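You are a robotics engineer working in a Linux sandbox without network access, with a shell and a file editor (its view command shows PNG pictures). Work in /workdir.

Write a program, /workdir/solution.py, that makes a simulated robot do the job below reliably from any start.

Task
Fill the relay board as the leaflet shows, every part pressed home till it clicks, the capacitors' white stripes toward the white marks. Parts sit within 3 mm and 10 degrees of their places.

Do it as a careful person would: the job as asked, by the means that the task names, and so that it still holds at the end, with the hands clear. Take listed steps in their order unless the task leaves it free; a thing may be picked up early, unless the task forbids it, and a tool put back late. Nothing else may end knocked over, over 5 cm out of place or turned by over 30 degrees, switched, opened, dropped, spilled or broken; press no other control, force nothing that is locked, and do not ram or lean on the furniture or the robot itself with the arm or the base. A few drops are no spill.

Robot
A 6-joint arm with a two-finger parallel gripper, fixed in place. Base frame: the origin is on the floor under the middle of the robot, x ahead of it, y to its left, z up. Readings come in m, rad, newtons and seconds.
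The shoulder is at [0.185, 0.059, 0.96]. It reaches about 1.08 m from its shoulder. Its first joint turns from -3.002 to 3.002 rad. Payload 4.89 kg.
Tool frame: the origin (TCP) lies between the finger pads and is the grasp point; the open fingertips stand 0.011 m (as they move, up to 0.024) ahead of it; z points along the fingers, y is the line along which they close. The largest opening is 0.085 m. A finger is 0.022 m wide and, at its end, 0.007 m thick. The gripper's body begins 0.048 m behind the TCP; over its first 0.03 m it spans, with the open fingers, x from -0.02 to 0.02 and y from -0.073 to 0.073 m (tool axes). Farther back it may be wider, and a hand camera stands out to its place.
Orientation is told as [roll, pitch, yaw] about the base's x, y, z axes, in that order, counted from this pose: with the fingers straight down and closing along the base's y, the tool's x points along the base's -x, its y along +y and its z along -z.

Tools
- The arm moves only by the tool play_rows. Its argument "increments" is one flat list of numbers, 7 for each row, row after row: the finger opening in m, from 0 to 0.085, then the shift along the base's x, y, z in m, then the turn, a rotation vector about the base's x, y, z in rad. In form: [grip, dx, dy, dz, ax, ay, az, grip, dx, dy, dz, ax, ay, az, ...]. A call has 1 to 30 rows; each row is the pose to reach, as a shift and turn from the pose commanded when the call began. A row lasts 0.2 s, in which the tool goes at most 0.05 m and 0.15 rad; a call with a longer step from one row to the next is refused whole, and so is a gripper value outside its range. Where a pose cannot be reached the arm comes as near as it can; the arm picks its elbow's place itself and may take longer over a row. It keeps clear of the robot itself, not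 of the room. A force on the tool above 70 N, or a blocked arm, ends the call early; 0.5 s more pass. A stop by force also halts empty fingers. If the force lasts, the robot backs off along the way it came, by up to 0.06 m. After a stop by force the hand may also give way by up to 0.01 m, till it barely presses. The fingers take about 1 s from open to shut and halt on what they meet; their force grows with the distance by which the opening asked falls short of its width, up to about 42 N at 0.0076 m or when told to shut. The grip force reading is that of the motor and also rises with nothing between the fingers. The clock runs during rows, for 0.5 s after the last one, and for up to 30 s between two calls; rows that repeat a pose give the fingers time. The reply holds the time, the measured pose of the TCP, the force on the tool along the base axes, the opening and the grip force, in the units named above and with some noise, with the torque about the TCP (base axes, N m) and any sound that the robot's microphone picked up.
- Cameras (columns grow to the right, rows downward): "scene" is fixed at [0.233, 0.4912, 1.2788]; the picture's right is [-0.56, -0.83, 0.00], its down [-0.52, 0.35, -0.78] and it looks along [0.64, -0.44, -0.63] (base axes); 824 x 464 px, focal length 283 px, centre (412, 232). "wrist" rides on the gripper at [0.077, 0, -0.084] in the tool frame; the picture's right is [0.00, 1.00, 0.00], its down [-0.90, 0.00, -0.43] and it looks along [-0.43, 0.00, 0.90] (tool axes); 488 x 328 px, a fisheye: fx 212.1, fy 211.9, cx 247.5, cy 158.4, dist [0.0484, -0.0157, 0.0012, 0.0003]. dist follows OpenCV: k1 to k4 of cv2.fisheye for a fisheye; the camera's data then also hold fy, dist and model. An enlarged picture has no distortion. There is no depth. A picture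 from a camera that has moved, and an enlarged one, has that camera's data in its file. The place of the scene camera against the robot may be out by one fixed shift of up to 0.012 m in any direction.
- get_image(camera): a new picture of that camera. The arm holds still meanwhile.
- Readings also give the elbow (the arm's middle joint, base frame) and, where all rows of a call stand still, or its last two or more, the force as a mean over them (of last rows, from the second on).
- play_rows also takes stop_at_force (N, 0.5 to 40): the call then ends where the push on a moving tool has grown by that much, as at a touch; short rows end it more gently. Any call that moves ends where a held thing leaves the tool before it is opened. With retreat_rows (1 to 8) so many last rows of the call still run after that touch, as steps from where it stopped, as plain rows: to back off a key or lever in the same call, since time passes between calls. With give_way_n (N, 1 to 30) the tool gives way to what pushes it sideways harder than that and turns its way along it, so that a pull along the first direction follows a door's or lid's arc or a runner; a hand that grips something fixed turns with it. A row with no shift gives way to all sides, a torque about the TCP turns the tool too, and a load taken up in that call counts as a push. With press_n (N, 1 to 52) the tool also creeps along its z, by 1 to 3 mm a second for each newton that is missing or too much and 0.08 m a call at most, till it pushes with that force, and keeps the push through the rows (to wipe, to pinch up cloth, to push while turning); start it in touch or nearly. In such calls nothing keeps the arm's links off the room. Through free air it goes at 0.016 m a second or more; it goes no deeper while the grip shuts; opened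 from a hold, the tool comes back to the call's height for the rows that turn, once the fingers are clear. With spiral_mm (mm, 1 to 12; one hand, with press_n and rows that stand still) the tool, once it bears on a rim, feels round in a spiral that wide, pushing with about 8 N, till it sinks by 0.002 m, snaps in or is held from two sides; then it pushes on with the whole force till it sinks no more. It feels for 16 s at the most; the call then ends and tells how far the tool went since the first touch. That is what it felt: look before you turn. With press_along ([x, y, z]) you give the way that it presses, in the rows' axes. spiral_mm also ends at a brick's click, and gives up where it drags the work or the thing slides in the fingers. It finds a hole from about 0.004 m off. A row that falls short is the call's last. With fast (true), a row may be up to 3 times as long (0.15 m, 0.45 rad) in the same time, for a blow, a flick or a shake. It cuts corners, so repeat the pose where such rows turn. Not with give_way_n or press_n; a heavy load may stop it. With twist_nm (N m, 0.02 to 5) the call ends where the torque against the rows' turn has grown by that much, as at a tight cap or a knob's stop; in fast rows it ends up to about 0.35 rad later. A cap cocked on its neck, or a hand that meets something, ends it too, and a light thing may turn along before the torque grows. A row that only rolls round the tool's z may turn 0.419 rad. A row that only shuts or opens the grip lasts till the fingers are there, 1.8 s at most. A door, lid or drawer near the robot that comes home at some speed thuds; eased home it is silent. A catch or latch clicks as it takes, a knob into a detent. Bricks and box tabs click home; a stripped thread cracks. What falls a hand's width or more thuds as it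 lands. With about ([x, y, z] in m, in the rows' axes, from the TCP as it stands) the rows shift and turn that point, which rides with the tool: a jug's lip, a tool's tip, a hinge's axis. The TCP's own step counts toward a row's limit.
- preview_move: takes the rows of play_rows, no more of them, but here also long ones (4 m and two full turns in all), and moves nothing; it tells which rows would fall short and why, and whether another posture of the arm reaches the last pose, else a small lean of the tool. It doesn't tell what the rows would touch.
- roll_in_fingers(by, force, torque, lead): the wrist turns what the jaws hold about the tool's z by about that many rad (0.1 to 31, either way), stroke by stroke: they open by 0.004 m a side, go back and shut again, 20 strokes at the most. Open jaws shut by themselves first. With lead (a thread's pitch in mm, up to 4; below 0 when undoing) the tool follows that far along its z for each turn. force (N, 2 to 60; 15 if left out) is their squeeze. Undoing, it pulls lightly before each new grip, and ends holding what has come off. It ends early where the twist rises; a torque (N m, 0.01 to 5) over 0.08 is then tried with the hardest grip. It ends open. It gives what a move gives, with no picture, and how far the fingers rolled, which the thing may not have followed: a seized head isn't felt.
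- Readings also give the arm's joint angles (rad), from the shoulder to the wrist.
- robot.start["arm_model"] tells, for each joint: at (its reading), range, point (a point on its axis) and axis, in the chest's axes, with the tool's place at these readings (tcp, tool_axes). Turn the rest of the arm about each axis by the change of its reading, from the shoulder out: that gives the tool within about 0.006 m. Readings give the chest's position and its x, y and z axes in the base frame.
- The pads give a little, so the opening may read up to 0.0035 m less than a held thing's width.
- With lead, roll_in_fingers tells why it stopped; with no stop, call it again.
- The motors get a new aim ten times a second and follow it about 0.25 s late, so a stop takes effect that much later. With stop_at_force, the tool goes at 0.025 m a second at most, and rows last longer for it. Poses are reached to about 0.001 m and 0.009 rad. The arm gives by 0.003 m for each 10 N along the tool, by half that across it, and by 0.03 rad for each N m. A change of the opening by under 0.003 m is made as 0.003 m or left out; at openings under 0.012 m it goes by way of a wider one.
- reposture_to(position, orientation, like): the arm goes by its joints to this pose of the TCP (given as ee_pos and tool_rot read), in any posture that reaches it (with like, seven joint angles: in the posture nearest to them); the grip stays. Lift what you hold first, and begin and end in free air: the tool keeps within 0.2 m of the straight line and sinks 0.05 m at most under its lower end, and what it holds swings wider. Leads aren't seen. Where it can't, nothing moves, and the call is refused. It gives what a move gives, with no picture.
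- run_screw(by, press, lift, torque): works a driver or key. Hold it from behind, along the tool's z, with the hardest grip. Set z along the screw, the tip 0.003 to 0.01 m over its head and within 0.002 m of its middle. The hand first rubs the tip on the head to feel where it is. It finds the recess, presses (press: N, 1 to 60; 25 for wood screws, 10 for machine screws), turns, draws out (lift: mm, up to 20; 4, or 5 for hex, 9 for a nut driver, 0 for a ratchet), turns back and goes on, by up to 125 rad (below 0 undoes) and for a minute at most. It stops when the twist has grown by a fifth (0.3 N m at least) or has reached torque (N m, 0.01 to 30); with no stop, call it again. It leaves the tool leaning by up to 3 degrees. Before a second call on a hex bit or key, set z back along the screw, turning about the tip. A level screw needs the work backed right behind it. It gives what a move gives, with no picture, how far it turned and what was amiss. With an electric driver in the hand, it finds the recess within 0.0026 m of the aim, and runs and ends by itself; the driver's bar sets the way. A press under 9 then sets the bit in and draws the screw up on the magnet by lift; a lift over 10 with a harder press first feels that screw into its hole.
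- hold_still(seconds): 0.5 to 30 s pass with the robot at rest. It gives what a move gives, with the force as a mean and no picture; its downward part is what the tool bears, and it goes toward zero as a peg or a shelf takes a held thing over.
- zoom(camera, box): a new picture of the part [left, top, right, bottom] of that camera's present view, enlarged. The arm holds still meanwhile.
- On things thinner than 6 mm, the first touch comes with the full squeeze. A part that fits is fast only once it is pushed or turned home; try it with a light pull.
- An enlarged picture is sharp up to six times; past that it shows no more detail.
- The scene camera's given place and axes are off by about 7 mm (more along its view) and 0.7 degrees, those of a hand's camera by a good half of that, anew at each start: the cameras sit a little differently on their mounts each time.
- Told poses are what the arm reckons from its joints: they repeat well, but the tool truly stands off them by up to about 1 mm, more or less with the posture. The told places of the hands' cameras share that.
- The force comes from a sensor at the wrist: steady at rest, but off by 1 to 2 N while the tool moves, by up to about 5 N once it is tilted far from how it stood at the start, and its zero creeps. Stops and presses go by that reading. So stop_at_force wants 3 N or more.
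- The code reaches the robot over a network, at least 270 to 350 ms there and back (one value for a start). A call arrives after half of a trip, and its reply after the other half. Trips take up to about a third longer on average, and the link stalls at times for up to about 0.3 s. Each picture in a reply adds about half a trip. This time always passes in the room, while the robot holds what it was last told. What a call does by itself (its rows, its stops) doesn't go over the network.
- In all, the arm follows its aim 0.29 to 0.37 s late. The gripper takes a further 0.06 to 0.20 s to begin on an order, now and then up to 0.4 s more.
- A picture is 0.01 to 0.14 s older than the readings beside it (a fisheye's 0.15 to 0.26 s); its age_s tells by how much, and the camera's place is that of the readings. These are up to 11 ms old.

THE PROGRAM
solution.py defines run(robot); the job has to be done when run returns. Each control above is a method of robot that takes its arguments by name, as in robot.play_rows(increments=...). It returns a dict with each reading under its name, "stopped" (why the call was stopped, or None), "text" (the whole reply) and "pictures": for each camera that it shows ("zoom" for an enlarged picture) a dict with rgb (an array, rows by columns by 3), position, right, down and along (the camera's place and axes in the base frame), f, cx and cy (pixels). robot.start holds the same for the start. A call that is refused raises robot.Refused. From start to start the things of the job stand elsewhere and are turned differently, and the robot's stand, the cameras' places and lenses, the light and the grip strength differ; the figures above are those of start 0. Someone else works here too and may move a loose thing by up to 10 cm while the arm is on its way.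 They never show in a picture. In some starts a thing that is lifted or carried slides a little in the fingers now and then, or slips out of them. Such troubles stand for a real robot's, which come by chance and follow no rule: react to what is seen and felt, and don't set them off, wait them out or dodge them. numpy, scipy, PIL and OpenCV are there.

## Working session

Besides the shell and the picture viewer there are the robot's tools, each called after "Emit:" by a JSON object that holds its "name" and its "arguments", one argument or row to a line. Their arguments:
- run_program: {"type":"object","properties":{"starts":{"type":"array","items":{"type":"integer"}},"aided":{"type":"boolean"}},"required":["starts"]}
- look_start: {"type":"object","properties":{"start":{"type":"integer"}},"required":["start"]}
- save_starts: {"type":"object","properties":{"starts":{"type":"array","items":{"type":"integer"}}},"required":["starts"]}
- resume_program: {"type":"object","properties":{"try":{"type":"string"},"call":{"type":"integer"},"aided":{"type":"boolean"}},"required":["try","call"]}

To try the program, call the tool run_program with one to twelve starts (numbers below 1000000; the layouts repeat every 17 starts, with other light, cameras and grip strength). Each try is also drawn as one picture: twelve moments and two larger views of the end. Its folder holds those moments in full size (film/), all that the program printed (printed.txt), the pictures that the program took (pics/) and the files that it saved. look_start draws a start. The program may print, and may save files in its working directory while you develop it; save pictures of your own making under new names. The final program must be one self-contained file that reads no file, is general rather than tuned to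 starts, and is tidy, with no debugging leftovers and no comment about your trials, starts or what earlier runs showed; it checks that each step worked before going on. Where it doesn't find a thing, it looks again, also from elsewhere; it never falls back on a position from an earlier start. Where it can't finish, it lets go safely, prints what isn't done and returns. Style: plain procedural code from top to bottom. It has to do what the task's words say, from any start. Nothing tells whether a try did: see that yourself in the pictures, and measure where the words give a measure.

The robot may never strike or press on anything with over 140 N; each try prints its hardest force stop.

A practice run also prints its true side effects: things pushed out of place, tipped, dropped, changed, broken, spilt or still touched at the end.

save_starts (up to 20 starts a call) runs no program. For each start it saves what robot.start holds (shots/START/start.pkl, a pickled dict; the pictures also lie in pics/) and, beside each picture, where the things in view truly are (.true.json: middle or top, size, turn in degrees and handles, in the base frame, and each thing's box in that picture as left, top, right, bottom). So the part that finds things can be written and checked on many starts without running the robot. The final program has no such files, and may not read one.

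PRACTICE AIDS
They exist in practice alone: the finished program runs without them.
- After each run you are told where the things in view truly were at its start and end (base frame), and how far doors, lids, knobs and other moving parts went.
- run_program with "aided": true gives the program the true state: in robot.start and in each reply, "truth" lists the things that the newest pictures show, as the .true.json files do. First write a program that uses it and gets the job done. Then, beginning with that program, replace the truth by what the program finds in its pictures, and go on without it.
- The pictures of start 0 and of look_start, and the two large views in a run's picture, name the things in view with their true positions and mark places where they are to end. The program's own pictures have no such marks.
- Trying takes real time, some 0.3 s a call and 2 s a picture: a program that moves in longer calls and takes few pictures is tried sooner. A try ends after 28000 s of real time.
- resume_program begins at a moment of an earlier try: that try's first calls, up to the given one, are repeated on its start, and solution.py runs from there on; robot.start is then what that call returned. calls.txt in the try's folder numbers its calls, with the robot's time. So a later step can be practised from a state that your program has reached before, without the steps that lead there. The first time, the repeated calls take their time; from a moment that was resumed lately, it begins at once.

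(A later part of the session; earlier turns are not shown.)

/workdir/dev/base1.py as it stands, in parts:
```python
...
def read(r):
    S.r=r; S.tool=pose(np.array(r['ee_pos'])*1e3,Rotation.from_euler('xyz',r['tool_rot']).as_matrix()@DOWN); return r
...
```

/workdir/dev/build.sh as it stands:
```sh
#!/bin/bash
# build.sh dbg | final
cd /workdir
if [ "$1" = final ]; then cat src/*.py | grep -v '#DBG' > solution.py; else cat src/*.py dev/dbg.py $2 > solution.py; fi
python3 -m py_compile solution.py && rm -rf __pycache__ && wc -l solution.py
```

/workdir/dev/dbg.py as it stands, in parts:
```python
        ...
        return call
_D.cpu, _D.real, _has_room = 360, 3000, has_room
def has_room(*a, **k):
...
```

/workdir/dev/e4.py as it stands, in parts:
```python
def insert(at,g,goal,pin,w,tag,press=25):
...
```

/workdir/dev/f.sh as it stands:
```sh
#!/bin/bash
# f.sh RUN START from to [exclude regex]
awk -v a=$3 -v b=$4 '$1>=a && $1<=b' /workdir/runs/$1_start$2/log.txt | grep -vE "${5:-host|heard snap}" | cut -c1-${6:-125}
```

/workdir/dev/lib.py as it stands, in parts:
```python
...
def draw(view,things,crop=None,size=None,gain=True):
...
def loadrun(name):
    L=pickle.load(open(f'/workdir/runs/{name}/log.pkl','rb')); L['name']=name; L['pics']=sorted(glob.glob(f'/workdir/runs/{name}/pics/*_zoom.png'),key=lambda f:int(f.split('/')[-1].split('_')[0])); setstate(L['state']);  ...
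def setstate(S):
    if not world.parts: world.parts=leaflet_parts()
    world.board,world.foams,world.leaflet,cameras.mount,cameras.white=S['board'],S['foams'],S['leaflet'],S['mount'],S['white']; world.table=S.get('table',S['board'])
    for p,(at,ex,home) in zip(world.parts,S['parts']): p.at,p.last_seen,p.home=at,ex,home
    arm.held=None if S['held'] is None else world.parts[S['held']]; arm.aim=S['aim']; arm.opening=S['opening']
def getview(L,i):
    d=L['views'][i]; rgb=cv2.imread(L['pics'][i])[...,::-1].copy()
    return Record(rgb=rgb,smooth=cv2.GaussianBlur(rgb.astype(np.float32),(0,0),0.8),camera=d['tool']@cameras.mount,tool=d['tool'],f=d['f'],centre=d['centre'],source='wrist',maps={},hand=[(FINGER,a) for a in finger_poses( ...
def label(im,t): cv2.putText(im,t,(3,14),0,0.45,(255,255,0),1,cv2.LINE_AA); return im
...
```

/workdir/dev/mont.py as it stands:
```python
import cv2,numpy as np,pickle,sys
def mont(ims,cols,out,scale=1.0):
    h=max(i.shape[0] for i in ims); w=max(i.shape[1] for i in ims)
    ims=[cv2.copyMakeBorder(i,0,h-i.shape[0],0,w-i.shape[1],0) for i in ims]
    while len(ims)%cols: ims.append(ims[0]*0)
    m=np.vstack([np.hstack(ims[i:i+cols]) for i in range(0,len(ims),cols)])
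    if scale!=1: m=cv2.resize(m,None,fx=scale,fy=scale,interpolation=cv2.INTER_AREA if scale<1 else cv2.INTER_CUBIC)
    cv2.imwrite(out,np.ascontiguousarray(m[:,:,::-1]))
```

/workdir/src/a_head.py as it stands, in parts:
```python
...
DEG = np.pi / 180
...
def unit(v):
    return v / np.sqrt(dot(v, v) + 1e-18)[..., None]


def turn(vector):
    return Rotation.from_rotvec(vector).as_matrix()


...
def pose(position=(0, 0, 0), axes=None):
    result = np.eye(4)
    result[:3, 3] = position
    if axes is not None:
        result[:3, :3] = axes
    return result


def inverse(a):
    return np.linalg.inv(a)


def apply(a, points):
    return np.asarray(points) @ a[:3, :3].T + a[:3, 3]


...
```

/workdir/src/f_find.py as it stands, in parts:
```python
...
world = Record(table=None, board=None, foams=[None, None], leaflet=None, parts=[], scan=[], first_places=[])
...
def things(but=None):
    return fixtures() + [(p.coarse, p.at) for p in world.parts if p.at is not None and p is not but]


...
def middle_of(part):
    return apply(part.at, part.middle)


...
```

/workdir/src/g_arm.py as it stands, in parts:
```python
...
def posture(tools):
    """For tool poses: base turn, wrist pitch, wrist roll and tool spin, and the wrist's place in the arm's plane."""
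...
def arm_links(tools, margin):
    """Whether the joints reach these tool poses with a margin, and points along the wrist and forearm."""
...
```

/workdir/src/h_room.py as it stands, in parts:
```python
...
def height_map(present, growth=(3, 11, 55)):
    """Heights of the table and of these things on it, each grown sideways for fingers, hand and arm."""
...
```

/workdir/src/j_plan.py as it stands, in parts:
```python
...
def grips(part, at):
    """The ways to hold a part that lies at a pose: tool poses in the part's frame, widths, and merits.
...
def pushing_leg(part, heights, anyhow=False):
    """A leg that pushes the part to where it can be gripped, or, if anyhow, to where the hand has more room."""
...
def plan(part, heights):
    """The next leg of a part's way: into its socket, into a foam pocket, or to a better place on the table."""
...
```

```bash
cd /workdir; export OMP_NUM_THREADS=1 OPENBLAS_NUM_THREADS=1; cat > /tmp/t.py <<'EOF'
import sys; sys.path.insert(0,'dev')
exec(open('dev/lib.py').read())
L=loadrun('019_start7'); e=[e for e in L['log'] if 'LEG' in e['txt']][0]; setstate(e['state'])
p=world.parts[0]; m=middle_of(p)
ax=turn(np.cross(unit(np.ones(3)),Z)/np.linalg.norm(np.cross(unit(np.ones(3)),Z))*np.arccos(unit(np.ones(3))[2]))
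p.at=pose(m+10*Z,ax)@pose(-p.middle); print(p.at[2,:3], len(grips(p,p.at).tools))
t=time.time(); print(plan(p,height_map(things(but=p))), time.time()-t)
t=time.time(); print(pushing_leg(p,height_map(things(but=p)),True), time.time()-t)
EOF
python3 /tmp/t.py 2>&1 | tail -20; dev/build.sh dbg
```

```text
[0.58 0.58 0.58] 0
None 23.378952503204346
namespace(kind='push', grip=array([[-0.14, -0.85, -0.5 ,  8.09],
       [-0.83,  0.37, -0.41, 25.17],
       [ 0.54,  0.36, -0.76, -7.73],
       [ 0.  ,  0.  ,  0.  ,  1.  ]]), opening=0, goal=array([[  0.79,  -0.21,  -0.58, 719.12],
       [ -0.21,   0.79,  -0.58, -28.96],
       [  0.58,   0.58,   0.58, 753.37],
       [  0.  ,   0.  ,   0.  ,   1.  ]])) 7.848606586456299
2002 solution.py
```

```bash
cd /workdir; sed -i 's/_D.cpu, _D.real, _has_room = 360, 3000/_D.cpu, _D.real, _has_room = 450, 3900/' dev/dbg.py; dev/build.sh dbg
```

```text
2002 solution.py
```

Emit:
{"name": "run_program", "arguments": {
  "starts": [5,16,14,15,18,19,20,34],
  "aided": true
}}

```text
start 5: the program ran to its end; ended at 2613 s after 777 calls; force stops 0; side effects: none; picture: runs/020_start5/film.png
truly, at the start (base frame, m): orange relay middle [0.847, 0.445, 0.751], turned 167.0 degrees; blue relay middle [0.761, 0.486, 0.751], turned -169.0 degrees; blue relay middle [0.68, 0.282, 0.751], turned -92.0 degrees; orange relay middle [0.915, 0.434, 0.751], turned -65.0 degrees; cream timer module middle [0.962, -0.358, 0.748], turned -100.0 degrees; yellow fuse middle [1.035, 0.348, 0.744], turned 43.0 degrees; green fuse middle [0.874, 0.106, 0.746], turned -2.0 degrees; red fuse middle [0.644, 0.343, 0.744], turned 160.0 degrees; blue fuse middle [0.592, 0.417, 0.744], turned 4.0 degrees; clear fuse cover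 middle [0.88, 0.305, 0.758], turned -123.0 degrees; purple capacitor middle [0.897, -0.021, 0.752], turned 46.0 degrees; purple capacitor middle [0.887, -0.275, 0.752], turned 96.0 degrees; two-way terminal plug middle [0.629, -0.306, 0.747], turned -176.0 degrees; three-way terminal plug middle [0.699, -0.338, 0.747], turned -85.0 degrees; four-way terminal plug middle [0.836, -0.086, 0.749], turned 180.0 degrees; gold heat sink middle [0.909, -0.173, 0.751], turned 5.0 degrees
truly, at the end (base frame, m): orange relay middle [0.818, 0.197, 0.779], turned -90.0 degrees; blue relay middle [0.818, 0.15, 0.779], turned -90.0 degrees; blue relay middle [0.818, 0.104, 0.779], turned -90.0 degrees; orange relay middle [0.818, 0.058, 0.779], turned -90.0 degrees; yellow fuse middle [0.932, 0.361, 0.744], turned 48.0 degrees; green fuse middle [0.75, 0.169, 0.773], turned 90.0 degrees; red fuse middle [0.75, 0.147, 0.773], turned -90.0 degrees; blue fuse middle [0.75, 0.125, 0.773], turned -90.0 degrees; clear fuse cover middle [0.651, 0.28, 0.767], turned -180.0 degrees; small red knob middle [0.674, -0.122, 0.749], turned 170.0 degrees; pink parts holder middle [0.76, 0.37, 0.749], turned -90.0 degrees; leaflet middle [1.034, 0.08, 0.873], turned -90.0 degrees
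^
  File "solution.py", line 1070, in travel
    path = find_way(target, heights)
  File "solution.py", line 1063, in find_way
    pieces = [route(a, b, heights) for a, b in zip([arm.aim] + stops, stops + [target])]
              ~~~~~^^^^^^^^^^^^^^^
  File "solution.py", line 1047, in route
    if has_room(check, max(arm.opening, arm.width), heights, 9, 0).all():
       ~~~~~~~~^^^^^^^^^^^^^^^^^^^^^^^^^^^^^^^^^^^^^^^^^^^^^^^^^^^
  File "solution.py", line 1991, in has_room
    if _tm.process_time() > _D.cpu or _tm.time() - _D.t0 > _D.real: raise RuntimeError('watchdog')
                                                                    ^^^^^^^^^^^^^^^^^^^^^^^^^^^^^^
RuntimeError: watchdog

sim 2613s real 3109s cpu 449s calls 777 mem 316

start 16: the program ran to its end; ended at 1526 s after 518 calls; force stops 0; side effects: none; picture: runs/020_start16/film.png
truly, at the start (base frame, m): orange relay middle [0.852, 0.248, 0.751], turned -155.0 degrees; blue relay middle [0.798, 0.013, 0.751], turned -3.0 degrees; blue relay middle [0.795, 0.289, 0.751], turned 126.0 degrees; orange relay middle [0.787, 0.127, 0.751], turned -31.0 degrees; cream timer module middle [0.68, -0.505, 0.748], turned -156.0 degrees; yellow fuse middle [0.483, 0.344, 0.744], turned 69.0 degrees; green fuse middle [0.675, 0.103, 0.747], turned 90.0 degrees; red fuse middle [0.553, 0.175, 0.744], turned -54.0 degrees; blue fuse middle [0.534, -0.133, 0.748], turned -180.0 degrees; clear fuse cover middle [0.711, 0.388, 0.758], turned -4.0 degrees; purple capacitor middle [0.569, -0.516, 0.752], turned 151.0 degrees; purple capacitor middle [0.661, -0.454, 0.752], turned -22.0 degrees; two-way terminal plug middle [0.543, -0.445, 0.747], turned 119.0 degrees; three-way terminal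 plug middle [0.807, -0.098, 0.747], turned 160.0 degrees; four-way terminal plug middle [0.806, -0.231, 0.747], turned -61.0 degrees; gold heat sink middle [0.531, -0.368, 0.751], turned 13.0 degrees
truly, at the end (base frame, m): orange relay middle [0.718, -0.092, 0.779], turned -90.0 degrees; blue relay middle [0.718, 0.001, 0.779], turned -90.0 degrees; blue relay middle [0.718, -0.046, 0.779], turned -90.0 degrees; orange relay middle [0.718, 0.047, 0.779], turned -90.0 degrees; cream timer module middle [0.718, -0.168, 0.78], turned -90.0 degrees; yellow fuse middle [0.65, 0.041, 0.773], turned -90.0 degrees; green fuse middle [0.65, 0.019, 0.773], turned -90.0 degrees; red fuse middle [0.65, -0.003, 0.773], turned -90.0 degrees; blue fuse middle [0.65, -0.025, 0.773], turned -90.0 degrees; clear fuse cover middle [0.65, 0.008, 0.778], turned -90.0 degrees; purple capacitor middle [0.65, -0.082, 0.78], turned -90.0 degrees; purple capacitor middle [0.65, -0.132, 0.78], turned -90.0 degrees; two-way terminal plug middle [0.583, 0.048, 0.771], turned 90.0 degrees; three-way terminal plug middle [0.584, -0.002, 0.77], turned 90.0 degrees; four-way terminal plug middle [0.584, -0.062, 0.77], turned 90.0 degrees; gold heat sink middle [0.65, -0.187, 0.775], turned -90.0 degrees
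sim 1526s real 1761s cpu 127s calls 518 mem 294

start 14: the program ran to its end; ended at 1329 s after 453 calls; force stops 0; side effects: none; picture: runs/020_start14/film.png
truly, at the start (base frame, m): orange relay middle [0.899, 0.221, 0.751], turned -109.0 degrees; blue relay middle [0.833, 0.248, 0.754], turned 90.0 degrees; blue relay middle [0.683, 0.282, 0.751], turned 123.0 degrees; orange relay middle [0.631, 0.179, 0.754], turned -180.0 degrees; cream timer module middle [0.85, -0.082, 0.753], turned 4.0 degrees; yellow fuse middle [0.621, 0.363, 0.744], turned 63.0 degrees; green fuse middle [0.718, 0.524, 0.744], turned -19.0 degrees; red fuse middle [0.593, 0.281, 0.744], turned 24.0 degrees; blue fuse middle [0.633, 0.117, 0.748], turned 180.0 degrees; clear fuse cover middle [0.917, 0.354, 0.758], turned -163.0 degrees; purple capacitor middle [0.64, -0.131, 0.752], turned -21.0 degrees; purple capacitor middle [0.949, -0.256, 0.752], turned -40.0 degrees; two-way terminal plug middle [0.638, -0.261, 0.747], turned -115.0 degrees; three-way terminal plug middle [0.763, -0.361, 0.747], turned 66.0 degrees; four-way terminal plug middle [0.89, -0.219, 0.747], turned -105.0 degrees; gold heat sink middle [0.665, -0.382, 0.751], turned -92.0 degrees
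truly, at the end (base frame, m): orange relay middle [0.818, 0.197, 0.779], turned -90.0 degrees; blue relay middle [0.818, 0.105, 0.779], turned -90.0 degrees; blue relay middle [0.818, 0.151, 0.779], turned -90.0 degrees; orange relay middle [0.818, 0.059, 0.779], turned -90.0 degrees; cream timer module middle [0.818, -0.018, 0.78], turned -90.0 degrees; yellow fuse middle [0.75, 0.191, 0.773], turned 90.0 degrees; green fuse middle [0.75, 0.169, 0.773], turned -90.0 degrees; red fuse middle [0.75, 0.147, 0.773], turned -90.0 degrees; blue fuse middle [0.75, 0.125, 0.773], turned -90.0 degrees; clear fuse cover middle [0.75, 0.158, 0.778], turned -90.0 degrees; purple capacitor middle [0.75, 0.018, 0.78], turned -90.0 degrees; purple capacitor middle [0.75, 0.068, 0.78], turned -90.0 degrees; two-way terminal plug middle [0.684, 0.198, 0.77], turned -90.0 degrees; three-way terminal plug middle [0.684, 0.148, 0.77], turned -90.0 degrees; four-way terminal plug middle [0.684, 0.088, 0.77], turned -90.0 degrees; gold heat sink middle [0.75, -0.037, 0.775], turned -90.0 degrees
sim 1328s real 1534s cpu 112s calls 453 mem 295

start 15: the program ran to its end; ended at 1391 s after 476 calls; force stops 0; side effects: none; picture: runs/020_start15/film.png
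truly, at the start (base frame, m): orange relay middle [0.783, 0.201, 0.751], turned 40.0 degrees; blue relay middle [0.551, 0.264, 0.751], turned -60.0 degrees; blue relay middle [0.745, 0.27, 0.751], turned 97.0 degrees; orange relay middle [0.672, 0.518, 0.751], turned 2.0 degrees; cream timer module middle [0.78, -0.137, 0.748], turned 162.0 degrees; yellow fuse middle [0.876, 0.335, 0.744], turned -12.0 degrees; green fuse middle [0.909, 0.412, 0.744], turned 18.0 degrees; red fuse middle [0.761, 0.532, 0.744], turned -96.0 degrees; blue fuse middle [0.569, 0.529, 0.744], turned 151.0 degrees; clear fuse cover middle [0.791, 0.357, 0.758], turned 83.0 degrees; purple capacitor middle [0.828, -0.345, 0.752], turned 147.0 degrees; purple capacitor middle [0.586, -0.347, 0.752], turned 117.0 degrees; two-way terminal plug middle [0.821, -0.238, 0.747], turned 0.0 degrees; three-way terminal plug middle [0.785, -0.35, 0.747], turned -15.0 degrees; four-way terminal plug middle [0.763, -0.184, 0.747], turned -152.0 degrees; gold heat sink middle [0.503, -0.316, 0.751], turned -61.0 degrees
truly, at the end (base frame, m): orange relay middle [0.718, 0.059, 0.779], turned -90.0 degrees; blue relay middle [0.718, 0.105, 0.779], turned -90.0 degrees; blue relay middle [0.718, 0.151, 0.779], turned -90.0 degrees; orange relay middle [0.718, 0.197, 0.779], turned -90.0 degrees; cream timer module middle [0.718, -0.018, 0.78], turned -90.0 degrees; yellow fuse middle [0.65, 0.191, 0.774], turned -90.0 degrees; green fuse middle [0.65, 0.169, 0.773], turned -90.0 degrees; red fuse middle [0.65, 0.147, 0.773], turned -90.0 degrees; blue fuse middle [0.65, 0.125, 0.773], turned -90.0 degrees; clear fuse cover middle [0.65, 0.158, 0.778], turned -90.0 degrees; purple capacitor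 middle [0.65, 0.018, 0.78], turned -90.0 degrees; purple capacitor middle [0.65, 0.068, 0.78], turned -90.0 degrees; two-way terminal plug middle [0.584, 0.198, 0.77], turned -90.0 degrees; three-way terminal plug middle [0.584, 0.148, 0.77], turned -90.0 degrees; four-way terminal plug middle [0.584, 0.088, 0.77], turned 90.0 degrees; gold heat sink middle [0.65, -0.037, 0.775], turned -90.0 degrees
sim 1391s real 1610s cpu 129s calls 476 mem 294

start 18: the program ran to its end; ended at 1312 s after 434 calls; force stops 0; side effects: none; picture: runs/020_start18/film.png
truly, at the start (base frame, m): orange relay middle [0.781, 0.39, 0.751], turned -90.0 degrees; blue relay middle [0.529, 0.196, 0.753], turned 122.0 degrees; blue relay middle [0.837, 0.281, 0.751], turned -3.0 degrees; orange relay middle [0.747, 0.435, 0.751], turned -45.0 degrees; cream timer module middle [0.831, -0.416, 0.748], turned 21.0 degrees; yellow fuse middle [0.604, 0.492, 0.744], turned -17.0 degrees; green fuse middle [0.495, 0.251, 0.744], turned -154.0 degrees; red fuse middle [0.493, 0.356, 0.744], turned -17.0 degrees; blue fuse middle [0.559, 0.357, 0.744], turned -44.0 degrees; clear fuse cover middle [0.775, 0.267, 0.758], turned 86.0 degrees; purple capacitor middle [0.547, -0.17, 0.752], turned 25.0 degrees; purple capacitor middle [0.563, -0.253, 0.752], turned -112.0 degrees; two-way terminal plug middle [0.768, -0.11, 0.749], turned -88.0 degrees; three-way terminal plug middle [0.549, -0.32, 0.747], turned -38.0 degrees; four-way terminal plug middle [0.827, -0.26, 0.747], turned -22.0 degrees; gold heat sink middle [0.761, -0.267, 0.751], turned 152.0 degrees
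truly, at the end (base frame, m): orange relay middle [0.718, 0.008, 0.779], turned -90.0 degrees; blue relay middle [0.718, 0.054, 0.779], turned -90.0 degrees; blue relay middle [0.718, 0.1, 0.779], turned -90.0 degrees; orange relay middle [0.718, 0.147, 0.779], turned -90.0 degrees; cream timer module middle [0.718, -0.068, 0.78], turned -90.0 degrees; yellow fuse middle [0.65, 0.141, 0.773], turned -90.0 degrees; green fuse middle [0.65, 0.119, 0.774], turned -90.0 degrees; red fuse middle [0.65, 0.097, 0.773], turned -90.0 degrees; blue fuse middle [0.65, 0.075, 0.773], turned -90.0 degrees; clear fuse cover middle [0.65, 0.108, 0.778], turned -90.0 degrees; purple capacitor middle [0.65, 0.017, 0.78], turned -90.0 degrees; purple capacitor middle [0.65, -0.032, 0.78], turned -90.0 degrees; two-way terminal plug middle [0.584, 0.148, 0.77], turned -90.0 degrees; three-way terminal plug middle [0.584, 0.098, 0.77], turned -90.0 degrees; four-way terminal plug middle [0.584, 0.038, 0.77], turned -89.0 degrees; gold heat sink middle [0.65, -0.087, 0.775], turned -90.0 degrees
sim 1312s real 1583s cpu 140s calls 434 mem 295

start 19: the program ran to its end; ended at 1403 s after 468 calls; force stops 0; side effects: none; picture: runs/020_start19/film.png
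truly, at the start (base frame, m): orange relay middle [0.724, 0.38, 0.751], turned 118.0 degrees; blue relay middle [0.945, 0.25, 0.751], turned 147.0 degrees; blue relay middle [0.876, 0.339, 0.751], turned 14.0 degrees; orange relay middle [0.77, 0.349, 0.751], turned -79.0 degrees; cream timer module middle [0.807, -0.502, 0.754], turned 9.0 degrees; yellow fuse middle [0.884, 0.261, 0.744], turned 104.0 degrees; green fuse middle [0.635, 0.192, 0.744], turned 85.0 degrees; red fuse middle [0.759, 0.101, 0.745], turned 90.0 degrees; blue fuse middle [0.676, 0.089, 0.749], turned 90.0 degrees; clear fuse cover middle [0.878, 0.153, 0.758], turned -76.0 degrees; purple capacitor middle [0.691, -0.262, 0.753], turned -78.0 degrees; purple capacitor middle [0.747, -0.269, 0.752], turned 77.0 degrees; two-way terminal plug middle [0.811, -0.234, 0.749], turned 176.0 degrees; three-way terminal plug middle [0.895, -0.141, 0.747], turned -158.0 degrees; four-way terminal plug middle [0.64, -0.285, 0.747], turned 158.0 degrees; gold heat sink middle [0.859, -0.281, 0.751], turned -180.0 degrees
truly, at the end (base frame, m): orange relay middle [0.818, -0.092, 0.779], turned -90.0 degrees; blue relay middle [0.818, 0.0, 0.779], turned -90.0 degrees; blue relay middle [0.818, -0.046, 0.779], turned -90.0 degrees; orange relay middle [0.818, 0.046, 0.779], turned -90.0 degrees; cream timer module middle [0.818, -0.168, 0.78], turned -90.0 degrees; yellow fuse middle [0.75, 0.041, 0.773], turned 90.0 degrees; green fuse middle [0.75, 0.019, 0.773], turned -90.0 degrees; red fuse middle [0.75, -0.003, 0.773], turned -90.0 degrees; blue fuse middle [0.75, -0.025, 0.773], turned -90.0 degrees; clear fuse cover middle [0.75, 0.008, 0.778], turned 90.0 degrees; purple capacitor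 middle [0.75, -0.132, 0.78], turned -90.0 degrees; purple capacitor middle [0.75, -0.082, 0.78], turned -90.0 degrees; two-way terminal plug middle [0.684, 0.048, 0.771], turned -90.0 degrees; three-way terminal plug middle [0.684, -0.002, 0.77], turned 90.0 degrees; four-way terminal plug middle [0.684, -0.062, 0.771], turned 90.0 degrees; gold heat sink middle [0.75, -0.187, 0.775], turned -90.0 degrees
sim 1403s real 1661s cpu 134s calls 468 mem 294

start 20: the program ran to its end; ended at 1460 s after 411 calls; force stops 6, the hardest at 110 N; side effects: none; picture: runs/020_start20/film.png
truly, at the start (base frame, m): orange relay middle [0.472, 0.105, 0.753], turned 163.0 degrees; blue relay middle [0.663, 0.156, 0.751], turned 176.0 degrees; blue relay middle [0.524, 0.265, 0.751], turned 119.0 degrees; orange relay middle [0.548, 0.148, 0.754], turned 90.0 degrees; cream timer module middle [0.448, -0.251, 0.748], turned 77.0 degrees; yellow fuse middle [0.849, 0.232, 0.744], turned -25.0 degrees; green fuse middle [0.739, 0.126, 0.744], turned -157.0 degrees; red fuse middle [0.765, 0.251, 0.744], turned 23.0 degrees; blue fuse middle [0.445, 0.231, 0.744], turned 12.0 degrees; clear fuse cover middle [0.887, 0.322, 0.758], turned -5.0 degrees; purple capacitor middle [0.765, 0.035, 0.753], turned 179.0 degrees; purple capacitor middle [0.497, -0.441, 0.752], turned -89.0 degrees; two-way terminal plug middle [0.718, -0.413, 0.747], turned 110.0 degrees; three-way terminal plug middle [0.574, -0.429, 0.747], turned 98.0 degrees; four-way terminal plug middle [0.57, -0.185, 0.751], turned 35.0 degrees; gold heat sink middle [0.611, -0.513, 0.751], turned 1.0 degrees
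truly, at the end (base frame, m): orange relay middle [0.668, 0.097, 0.779], turned -90.0 degrees; blue relay middle [0.668, 0.005, 0.779], turned -90.0 degrees; blue relay middle [0.668, 0.051, 0.779], turned -90.0 degrees; orange relay middle [0.548, 0.148, 0.754], turned 90.0 degrees; cream timer module middle [0.448, -0.251, 0.748], turned 77.0 degrees; yellow fuse middle [0.849, 0.232, 0.744], turned -25.0 degrees; green fuse middle [0.739, 0.126, 0.744], turned -157.0 degrees; red fuse middle [0.765, 0.251, 0.744], turned 23.0 degrees; blue fuse middle [0.445, 0.231, 0.744], turned 12.0 degrees; clear fuse cover middle [0.887, 0.322, 0.758], turned -5.0 degrees; purple capacitor middle [0.765, 0.035, 0.753], turned 179.0 degrees; purple capacitor middle [0.497, -0.441, 0.752], turned -89.0 degrees; two-way terminal plug middle [0.718, -0.413, 0.747], turned 110.0 degrees; three-way terminal plug middle [0.574, -0.429, 0.747], turned 98.0 degrees; four-way terminal plug middle [0.57, -0.185, 0.751], turned 35.0 degrees; gold heat sink middle [0.611, -0.513, 0.751], turned 1.0 degrees
^
  File "solution.py", line 1070, in travel
    path = find_way(target, heights)
  File "solution.py", line 1063, in find_way
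    pieces = [route(a, b, heights) for a, b in zip([arm.aim] + stops, stops + [target])]
              ~~~~~^^^^^^^^^^^^^^^
  File "solution.py", line 1047, in route
    if has_room(check, max(arm.opening, arm.width), heights, 9, 0).all():
       ~~~~~~~~^^^^^^^^^^^^^^^^^^^^^^^^^^^^^^^^^^^^^^^^^^^^^^^^^^^
  File "solution.py", line 1991, in has_room
    if _tm.process_time() > _D.cpu or _tm.time() - _D.t0 > _D.real: raise RuntimeError('watchdog')
                                                                    ^^^^^^^^^^^^^^^^^^^^^^^^^^^^^^
RuntimeError: watchdog

sim 1460s real 1826s cpu 453s calls 411 mem 336

start 34: the program ran to its end; ended at 1611 s after 533 calls; force stops 0; side effects: none; picture: runs/020_start34/film.png
truly, at the start (base frame, m): orange relay middle [0.573, 0.373, 0.751], turned 124.0 degrees; blue relay middle [0.76, 0.286, 0.751], turned 132.0 degrees; blue relay middle [0.714, 0.492, 0.751], turned -44.0 degrees; orange relay middle [0.777, 0.162, 0.754], turned 0.0 degrees; cream timer module middle [0.762, -0.367, 0.748], turned -153.0 degrees; yellow fuse middle [0.621, 0.441, 0.744], turned 110.0 degrees; green fuse middle [0.896, 0.285, 0.744], turned 54.0 degrees; red fuse middle [0.502, 0.46, 0.744], turned 15.0 degrees; blue fuse middle [0.798, 0.236, 0.744], turned 46.0 degrees; clear fuse cover middle [0.531, 0.268, 0.758], turned -98.0 degrees; purple capacitor middle [0.659, -0.402, 0.752], turned -127.0 degrees; purple capacitor middle [0.788, -0.061, 0.752], turned -105.0 degrees; two-way terminal plug middle [0.876, -0.22, 0.747], turned 63.0 degrees; three-way terminal plug middle [0.531, -0.156, 0.747], turned -3.0 degrees; four-way terminal plug middle [0.828, -0.28, 0.747], turned -116.0 degrees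; gold heat sink middle [0.797, -0.006, 0.751], turned -4.0 degrees
truly, at the end (base frame, m): orange relay middle [0.718, 0.146, 0.779], turned -90.0 degrees; blue relay middle [0.718, 0.1, 0.779], turned -90.0 degrees; blue relay middle [0.718, 0.054, 0.779], turned -90.0 degrees; orange relay middle [0.718, 0.008, 0.779], turned -90.0 degrees; cream timer module middle [0.718, -0.068, 0.78], turned -90.0 degrees; yellow fuse middle [0.65, 0.141, 0.773], turned -90.0 degrees; green fuse middle [0.65, 0.119, 0.773], turned -90.0 degrees; red fuse middle [0.65, 0.097, 0.773], turned -90.0 degrees; blue fuse middle [0.65, 0.075, 0.773], turned -90.0 degrees; clear fuse cover middle [0.65, 0.108, 0.778], turned 90.0 degrees; purple capacitor middle [0.65, 0.017, 0.78], turned -90.0 degrees; purple capacitor middle [0.65, -0.032, 0.78], turned -90.0 degrees; two-way terminal plug middle [0.584, 0.148, 0.77], turned 90.0 degrees; three-way terminal plug middle [0.584, 0.098, 0.77], turned -90.0 degrees; four-way terminal plug middle [0.584, 0.038, 0.771], turned -90.0 degrees; gold heat sink middle [0.65, -0.087, 0.775], turned -90.0 degrees
sim 1611s real 1893s cpu 208s calls 533 mem 293
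```

```bash
cd /workdir; dev/f.sh 020 20 85 215 'examine|before|gripped|hold' | cut -c1-190 | head -70
```

```text
90 suspect orange relay 0.77 [36.70 -0.36 16.70]
99 suspect orange relay 0.73 [139.88 86.81 16.96]
105 suspect orange relay 1.06 [485.13 0.39 25.67]
105 suspect orange relay 0.63 [-128.46 -130.10 13.29]
110 LEG orange relay socket 40.00 True 39.90
120 host 0.57 [0.68 0.37 0.27 0.36 0.09 -2.23]
121 tried [-0.04 0.34 7.23] [0.40 -0.30 1.20] True 0
122 lifted False [-0.20 -0.60 -0.10]
125 host 0.58 [0.45 0.30 0.41 0.43 0.24 -2.78]
126 tried [0.21 0.30 6.99] [-0.40 0.40 1.40] True 0
127 lifted False [-0.30 -0.40 -0.30]
130 host 0.58 [0.61 0.53 0.30 0.40 0.18 -2.59]
131 tried [0.31 -0.67 7.07] [-0.10 -0.20 1.30] True 0
132 lifted False [-0.30 -0.40 -0.70]
135 host 0.58 [0.59 0.24 0.41 0.47 0.22 -2.59]
136 tried [-0.58 0.74 6.88] [-0.30 -0.70 0.80] True 0
137 lifted False [-0.50 -0.60 -0.40]
137 TROUBLE orange relay it didn't go in 
140 laid 1.80 [0.20 0.30 2.40]
149 LEG orange relay table 95.00 False 39.90
155 laid 0.72 [0.20 0.30 1.40]
165 LEG orange relay socket 50.00 False 39.90
172 host 0.58 [0.66 1.16 0.02 0.02 0.07 -0.32]
173 tried [0.19 0.01 7.31] [-0.80 -0.20 1.50] True 0
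174 lifted False [-0.70 -0.60 -0.70]
177 host 0.59 [0.63 1.27 -0.01 -0.01 0.04 -0.61]
178 tried [0.35 -0.05 6.87] [-0.50 0.10 1.70] True 0
179 lifted False [-0.60 -0.30 -0.60]
182 host 0.59 [0.42 0.90 0.21 -0.02 0.15 -1.39]
183 tried [0.11 0.19 6.50] [-0.60 0.20 1.10] True 0
184 heard snap
184 pushed [-0.08 0.00 0.95] [-6.00 2.90 26.70] False 1
185 relaxed [-1.60 0.40 5.80]
196 LEG blue relay socket 50.00 False 39.90
204 host 0.54 [0.68 1.04 0.28 -0.07 0.35 -0.05]
205 tried [0.53 -0.14 5.46] [-2.80 -0.80 11.60] False 0
206 heard snap
206 pushed [0.60 0.11 0.91] [-5.20 0.10 26.70] False 1
207 relaxed [-3.20 -1.00 6.70]
213 LEG blue relay table 90.00 False 54.80
```

View /workdir/runs/020_start20/film.png

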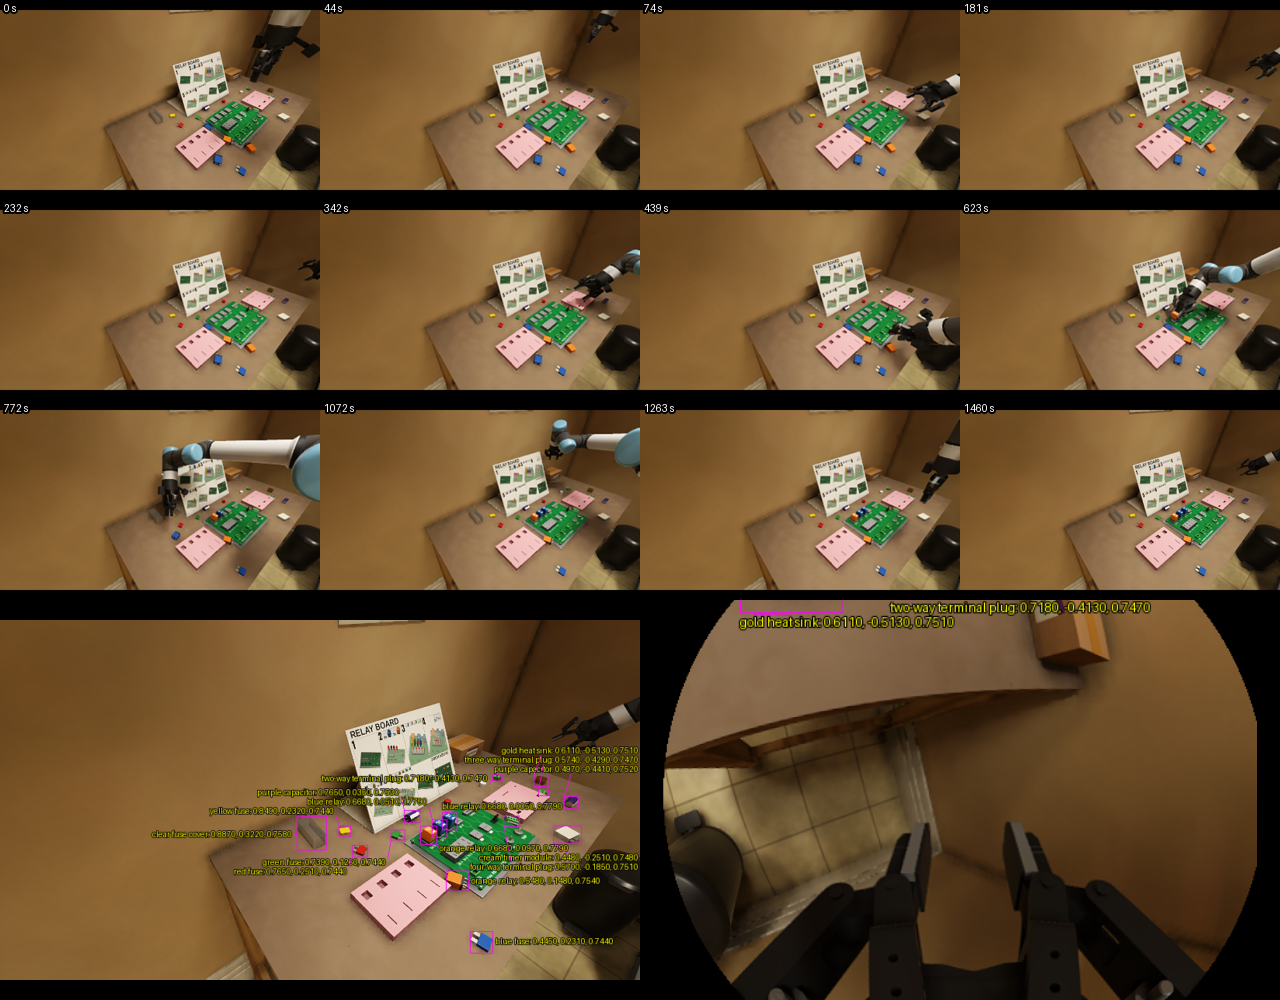

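```bash
cd /workdir; dev/f.sh 020 20 0 120 'XXX' | cut -c1-220 | head -50; echo ...; dev/f.sh 020 20 245 420 'before|gripped|hold' | cut -c1-200 | head -70; grep -n -i "stop" runs/020_start20/calls.txt | head -20 | cut -c1-250
```

```text
32 board 0.51 [599.52 -19.49 739.26] 10 6
32 survey ['orange relay']
36 examine orange relay 2 0.45 0.03 0.36
38 examine orange relay 3 0.39 0.02 0.34
41 examine orange relay 4 0.30 0.01 0.31
47 suspect orange relay 0.63 [492.05 4.31 18.19]
52 examine orange relay 2 0.44 0.01 0.29
54 examine orange relay 3 0.38 0.03 0.39
56 examine orange relay 4 0.34 0.04 0.28
56 suspect orange relay 0.09 [617.38 -49.04 25.64]
60 examine orange relay 2 0.02 0.01 0.27
62 examine orange relay 3 -0.02 0.01 0.23
82 suspect orange relay 0.81 [117.11 6.61 16.10]
86 examine orange relay 2 0.50 0.02 0.21
88 examine orange relay 3 0.54 0.03 0.24
90 examine orange relay 4 0.50 0.00 0.17
90 suspect orange relay 0.77 [36.70 -0.36 16.70]
94 examine orange relay 2 0.54 0.01 0.25
97 examine orange relay 3 0.48 0.01 0.20
99 examine orange relay 4 0.45 0.00 0.18
99 suspect orange relay 0.73 [139.88 86.81 16.96]
103 examine orange relay 2 0.25 0.02 0.22
105 examine orange relay 3 0.16 0.01 0.18
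105 suspect orange relay 1.06 [485.13 0.39 25.67]
105 suspect orange relay 0.63 [-128.46 -130.10 13.29]
110 examine orange relay 2 1.05 0.12 0.80
110 LEG orange relay socket 40.00 True 39.90
114 before grip 0.58 [0.07 -0.25 -0.34 0.17 0.27 -0.09]
116 gripped 27.90 27.90 [1.10 0.50 1.50] [0.57 -0.28 0.23 0.15 0.04 0.04]
119 hold [0.45 0.65] [-3.07 -0.38 -1.83 0.05 -1.53 -0.01]
120 host 0.57 [0.68 0.37 0.27 0.36 0.09 -2.23]
...
260 suspect orange relay 0.29 [-120.36 -127.06 16.59]
264 examine orange relay 2 0.08 0.06 0.09
264 suspect orange relay 0.15 [-142.57 -129.54 17.72]
268 examine orange relay 2 0.04 0.04 0.11
268 suspect orange relay 0.14 [-429.92 408.58 10.87]
273 stopped stopped in row 17: the force on the tool passed its limit at 70 N (the readings are from after the stop); the com
273 TROUBLE orange relay the arm was stopped in row 17: the force on the tool passed its limit at 70 N (the readings are from
279 stopped stopped in row 17: the force on the tool passed its limit at 70 N (the readings are from after the stop); the com
279 TROUBLE orange relay the arm was stopped in row 17: the force on the tool passed its limit at 70 N (the readings are from
285 stopped stopped in row 17: the force on the tool passed its limit at 70 N (the readings are from after the stop); the com
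285 TROUBLE orange relay the arm was stopped in row 17: the force on the tool passed its limit at 70 N (the readings are from
287 LOOK AGAIN
307 has moved orange relay [-51.83 -987.51 0.65]
307 has moved heat sink [53.74 -665.21 -1.27]
313 examine orange relay 2 0.03 0.00 0.20
319 suspect orange relay 0.51 [436.63 332.82 25.52]
325 examine orange relay 2 0.10 0.01 0.28
327 examine orange relay 3 -0.06 0.01 0.22
327 suspect orange relay 0.50 [407.32 340.42 10.90]
333 examine orange relay 2 0.04 0.04 0.24
354 suspect orange relay 0.24 [-113.96 -126.77 17.46]
360 examine orange relay 2 0.01 0.02 0.13
360 suspect orange relay 0.17 [-198.38 432.89 17.36]
361 stopped stopped in row 24: the force on the tool passed its limit at 70 N (the readings are from after the stop); the com
361 TROUBLE orange relay the arm was stopped in row 24: the force on the tool passed its limit at 70 N (the readings are from
364 stopped stopped in row 5: the force on the tool passed its limit at 70 N (the readings are from after the stop); the comm
364 TROUBLE orange relay the arm was stopped in row 5: the force on the tool passed its limit at 70 N (the readings are from 
367 stopped stopped in row 6: the force on the tool passed its limit at 110 N (the readings are from after the stop); the com
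367 TROUBLE orange relay the arm was stopped in row 6: the force on the tool passed its limit at 110 N (the readings are from
368 LOOK AGAIN
388 has moved orange relay [-429.33 -685.17 8.42]
392 examine orange relay 2 0.31 0.02 0.20
394 examine orange relay 3 0.38 0.00 0.27
396 examine orange relay 4 0.29 0.00 0.20
402 suspect orange relay 0.23 [612.28 121.62 25.42]
408 examine orange relay 2 0.17 0.00 0.26
411 examine orange relay 3 0.04 0.02 0.09
```

```bash
cd /workdir; sed -n '1,3p;270,276p;360,369p' runs/020_start20/calls.txt | cut -c1-330; cat runs/020_start20/printed.txt | tail -5 | cut -c1-200; ls runs/020_start20/film; ls runs/020_start20/pics | wc -l; sed -n '60,200p' dev/lib.py | grep -E "^def " | cut -c1-160
```

```text
1 7.3 s play_rows
2 7.5 s zoom
3 10.9 s play_rows
270 903.9 s play_rows
271 904.2 s zoom
272 909.0 s play_rows
273 913.2 s play_rows
274 918.4 s play_rows
275 920.2 s play_rows
276 925.8 s play_rows
360 1225.7 s zoom
361 1238.5 s play_rows
362 1245.4 s play_rows
363 1255.2 s play_rows
364 1256.8 s play_rows
365 1263.0 s play_rows
366 1272.5 s play_rows
367 1274.3 s play_rows
368 1281.0 s play_rows
369 1285.0 s play_rows
    if _tm.process_time() > _D.cpu or _tm.time() - _D.t0 > _D.real: raise RuntimeError('watchdog')
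                                                                    ^^^^^^^^^^^^^^^^^^^^^^^^^^^^^^
RuntimeError: watchdog

sim 1460s real 1826s cpu 453s calls 411 mem 336
00_0s.png
01_44s.png
02_74s.png
03_181s.png
04_232s.png
05_342s.png
06_439s.png
07_623s.png
08_772s.png
09_1072s.png
10_1263s.png
11_1460s.png
324
def unslim(d,err):
def rundir(s): return f'/workdir/runs/{"009" if s<8 else "010"}_start{s}'
def survey(s):
def unslim2(d):
def closeups(s):
def note(*a,**k): pass
def loadrun(name):
def setstate(S):
def getview(L,i):
def label(im,t): cv2.putText(im,t,(3,14),0,0.45,(255,255,0),1,cv2.LINE_AA); return im
def truth_of(L,i,p,near):
def holds(run,starts=(0,1,2,3,5,6,9,16)):
def event(L,start,call=0): return next(e for e in L['log'] if e['call']>=call and e['txt'].startswith(start))
```

```bash
cd /workdir; export OMP_NUM_THREADS=1 OPENBLAS_NUM_THREADS=1; cat > /tmp/t.py <<'EOF'
exec(open('dev/lib.py').read())
L=loadrun('020_start20')
for e in L['log']:
    if 'TROUBLE' in e['txt'] and 'force' in e['txt']:
        setstate(e['state']); T=inverse(world.table)@e['tool']; print(e['call'],T[:3,3],'z',T[:3,2],'x',T[:3,0],'posture',posture(e['tool'])[0]/DEG)
        print('   links',apply(inverse(world.table),arm_links(e['tool'][None],0)[1][0]).round(0).tolist())
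print(world.table)
idx=[i for i,v in enumerate(L['views']) if v['call'] in (271,277,360)]
ims=[label(draw(getview(L,i),[]),str(L['views'][i]['call'])) for i in idx]
ims+=[label(draw(getview(L,i),[]),'scan%d'%i) for i in (5,6,7,9)]
print([im.shape for im in ims])
cv2.imwrite('v/a.png',np.vstack([np.hstack([cv2.resize(i,(400,400)) for i in (ims+ims)[k:k+4]]) for k in (0,3)])[...,::-1])
EOF
python3 /tmp/t.py
```

```text
273 [-392.48  358.05  117.43] z [-0.5   0.23 -0.84] x [ 0.79  0.53 -0.32] posture [  7.99 -19.48  27.64 106.57]
   links [[-265.0, 208.0, 286.0], [-191.0, 218.0, 286.0], [-126.0, 227.0, 286.0], [-114.0, 141.0, 308.0], [-103.0, 54.0, 330.0]]
279 [-391.38  357.45  115.83] z [-0.5   0.23 -0.84] x [ 0.8   0.51 -0.33] posture [  7.96 -19.63  27.54 105.15]
   links [[-264.0, 207.0, 284.0], [-190.0, 217.0, 284.0], [-125.0, 226.0, 284.0], [-114.0, 139.0, 307.0], [-102.0, 53.0, 330.0]]
285 [-391.88  358.15  114.63] z [-0.5   0.21 -0.84] x [ 0.76  0.58 -0.31] posture [  7.89 -18.04  27.94 110.87]
   links [[-264.0, 213.0, 287.0], [-190.0, 223.0, 287.0], [-125.0, 231.0, 287.0], [-114.0, 144.0, 307.0], [-102.0, 57.0, 328.0]]
361 [-239.09  355.7   234.73] z [ 0.09  0.26 -0.96] x [0.99 0.09 0.11] posture [  7.32 -14.63  -6.81  89.56]
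   links [[-254.0, 195.0, 442.0], [-180.0, 204.0, 442.0], [-115.0, 212.0, 442.0], [-104.0, 123.0, 441.0], [-93.0, 34.0, 440.0]]
364 [-237.69  356.6   274.53] z [ 0.11  0.28 -0.96] x [0.98 0.12 0.14] posture [  7.54 -15.23  -8.    91.79]
   links [[-257.0, 193.0, 480.0], [-182.0, 203.0, 480.0], [-118.0, 211.0, 480.0], [-107.0, 123.0, 469.0], [-95.0, 34.0, 459.0]]
367 [-242.96  361.92  279.93] z [ 0.1   0.34 -0.94] x [0.99 0.1  0.14] posture [  7.88 -19.    -8.22  90.76]
   links [[-260.0, 186.0, 474.0], [-186.0, 196.0, 474.0], [-122.0, 204.0, 474.0], [-110.0, 115.0, 468.0], [-98.0, 26.0, 462.0]]
[[  0.     1.    -0.   599.52]
 [ -1.     0.    -0.   -19.49]
 [ -0.     0.     1.   739.26]
 [  0.     0.     0.     1.  ]]
[(488, 488, 3), (488, 488, 3), (488, 488, 3), (488, 488, 3), (488, 488, 3), (488, 488, 3), (488, 488, 3)]
```

View /workdir/v/a.png

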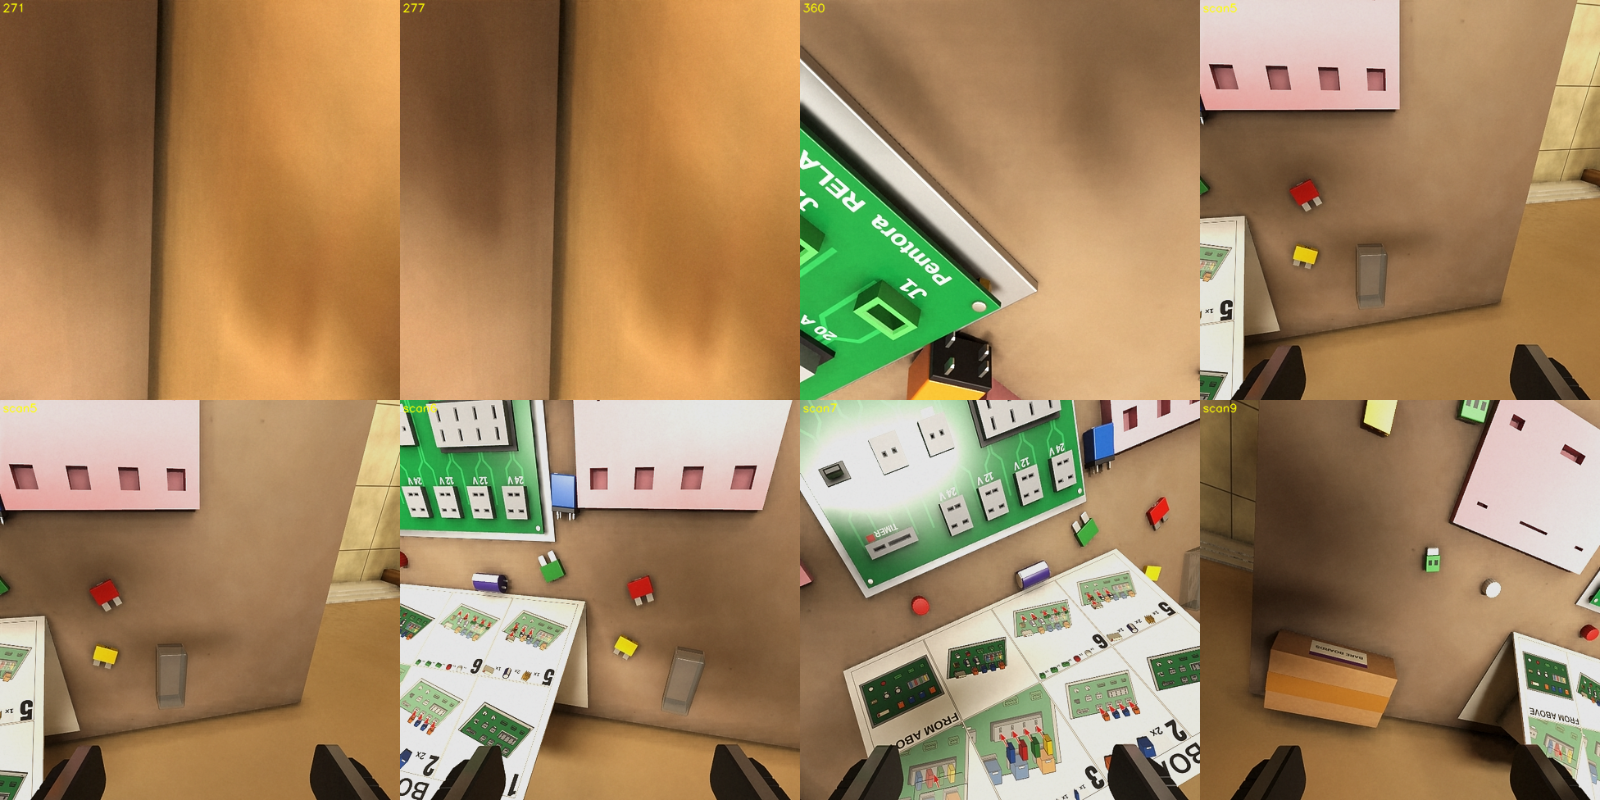

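View /workdir/runs/020_start20/film/00_0s.png

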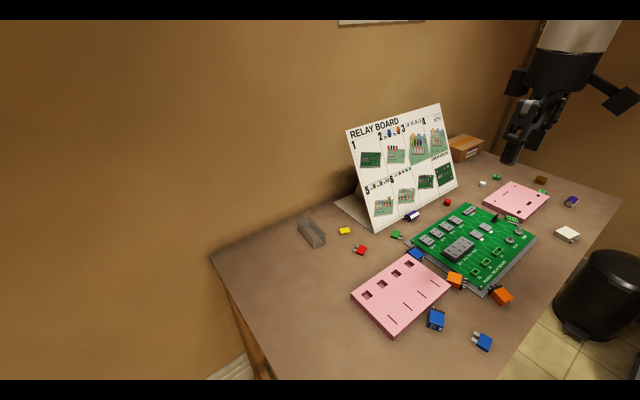

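```bash
cd /workdir; export OMP_NUM_THREADS=1 OPENBLAS_NUM_THREADS=1; sed -n '/^def rundir/,/^def unslim2/p;/^def loadrun/,/^def label/p' dev/lib.py; cat dev/t7.py | head -30
```

```text
def rundir(s): return f'/workdir/runs/{"009" if s<8 else "010"}_start{s}'
def survey(s):
    L=pickle.load(open(rundir(s)+'/log.pkl','rb')); cameras.white=L['white']; cameras.error=L['error']; cameras.mount=L['mount']
    world.board=world.table=L['board']; world.leaflet=L['leaflet']; world.foams=[None,None]; world.parts=leaflet_parts()
    return [unslim(d,L['error']) for d in L['V']],[unslim(d,L['error']) for d in L['C']]
arm.shoulder=np.array([60,0,960.])
def unslim2(d):
def loadrun(name):
    L=pickle.load(open(f'/workdir/runs/{name}/log.pkl','rb')); L['name']=name; L['pics']=sorted(glob.glob(f'/workdir/runs/{name}/pics/*_zoom.png'),key=lambda f:int(f.split('/')[-1].split('_')[0])); setstate(L['state']); return L
def setstate(S):
    if not world.parts: world.parts=leaflet_parts()
    world.board,world.foams,world.leaflet,cameras.mount,cameras.white=S['board'],S['foams'],S['leaflet'],S['mount'],S['white']; world.table=S.get('table',S['board'])
    for p,(at,ex,home) in zip(world.parts,S['parts']): p.at,p.last_seen,p.home=at,ex,home
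    arm.held=None if S['held'] is None else world.parts[S['held']]; arm.aim=S['aim']; arm.opening=S['opening']
def getview(L,i):
    d=L['views'][i]; rgb=cv2.imread(L['pics'][i])[...,::-1].copy()
    return Record(rgb=rgb,smooth=cv2.GaussianBlur(rgb.astype(np.float32),(0,0),0.8),camera=d['tool']@cameras.mount,tool=d['tool'],f=d['f'],centre=d['centre'],source='wrist',maps={},hand=[(FINGER,a) for a in finger_poses(d['tool'],d['width'])],width=d['width'])
def label(im,t): cv2.putText(im,t,(3,14),0,0.45,(255,255,0),1,cv2.LINE_AA); return im
from t4 import *
for s in map(int,sys.argv[1:]):
    t0=time.time(); V,C=survey(s); b=world.board
    find_loose_things(V); msg=[]
    T=[(NAMES.get(t['name'],t['name']),np.array(t['centre'])*1e3,t) for t in TR[s]]
    for p in world.parts:
        if p.at is None: msg.append(f'MISSING {p.name}'); continue
        c=apply(p.at,p.form.middle); d=[np.linalg.norm(c-q) for n,q,t in T if n==p.name]
        if not d: msg.append(f'({p.name})')
        elif min(d)>6: msg.append(f'{p.name} off {min(d):.0f}')
    print(s,f'{time.time()-t0:.0f}s','; '.join(msg),flush=True)
```

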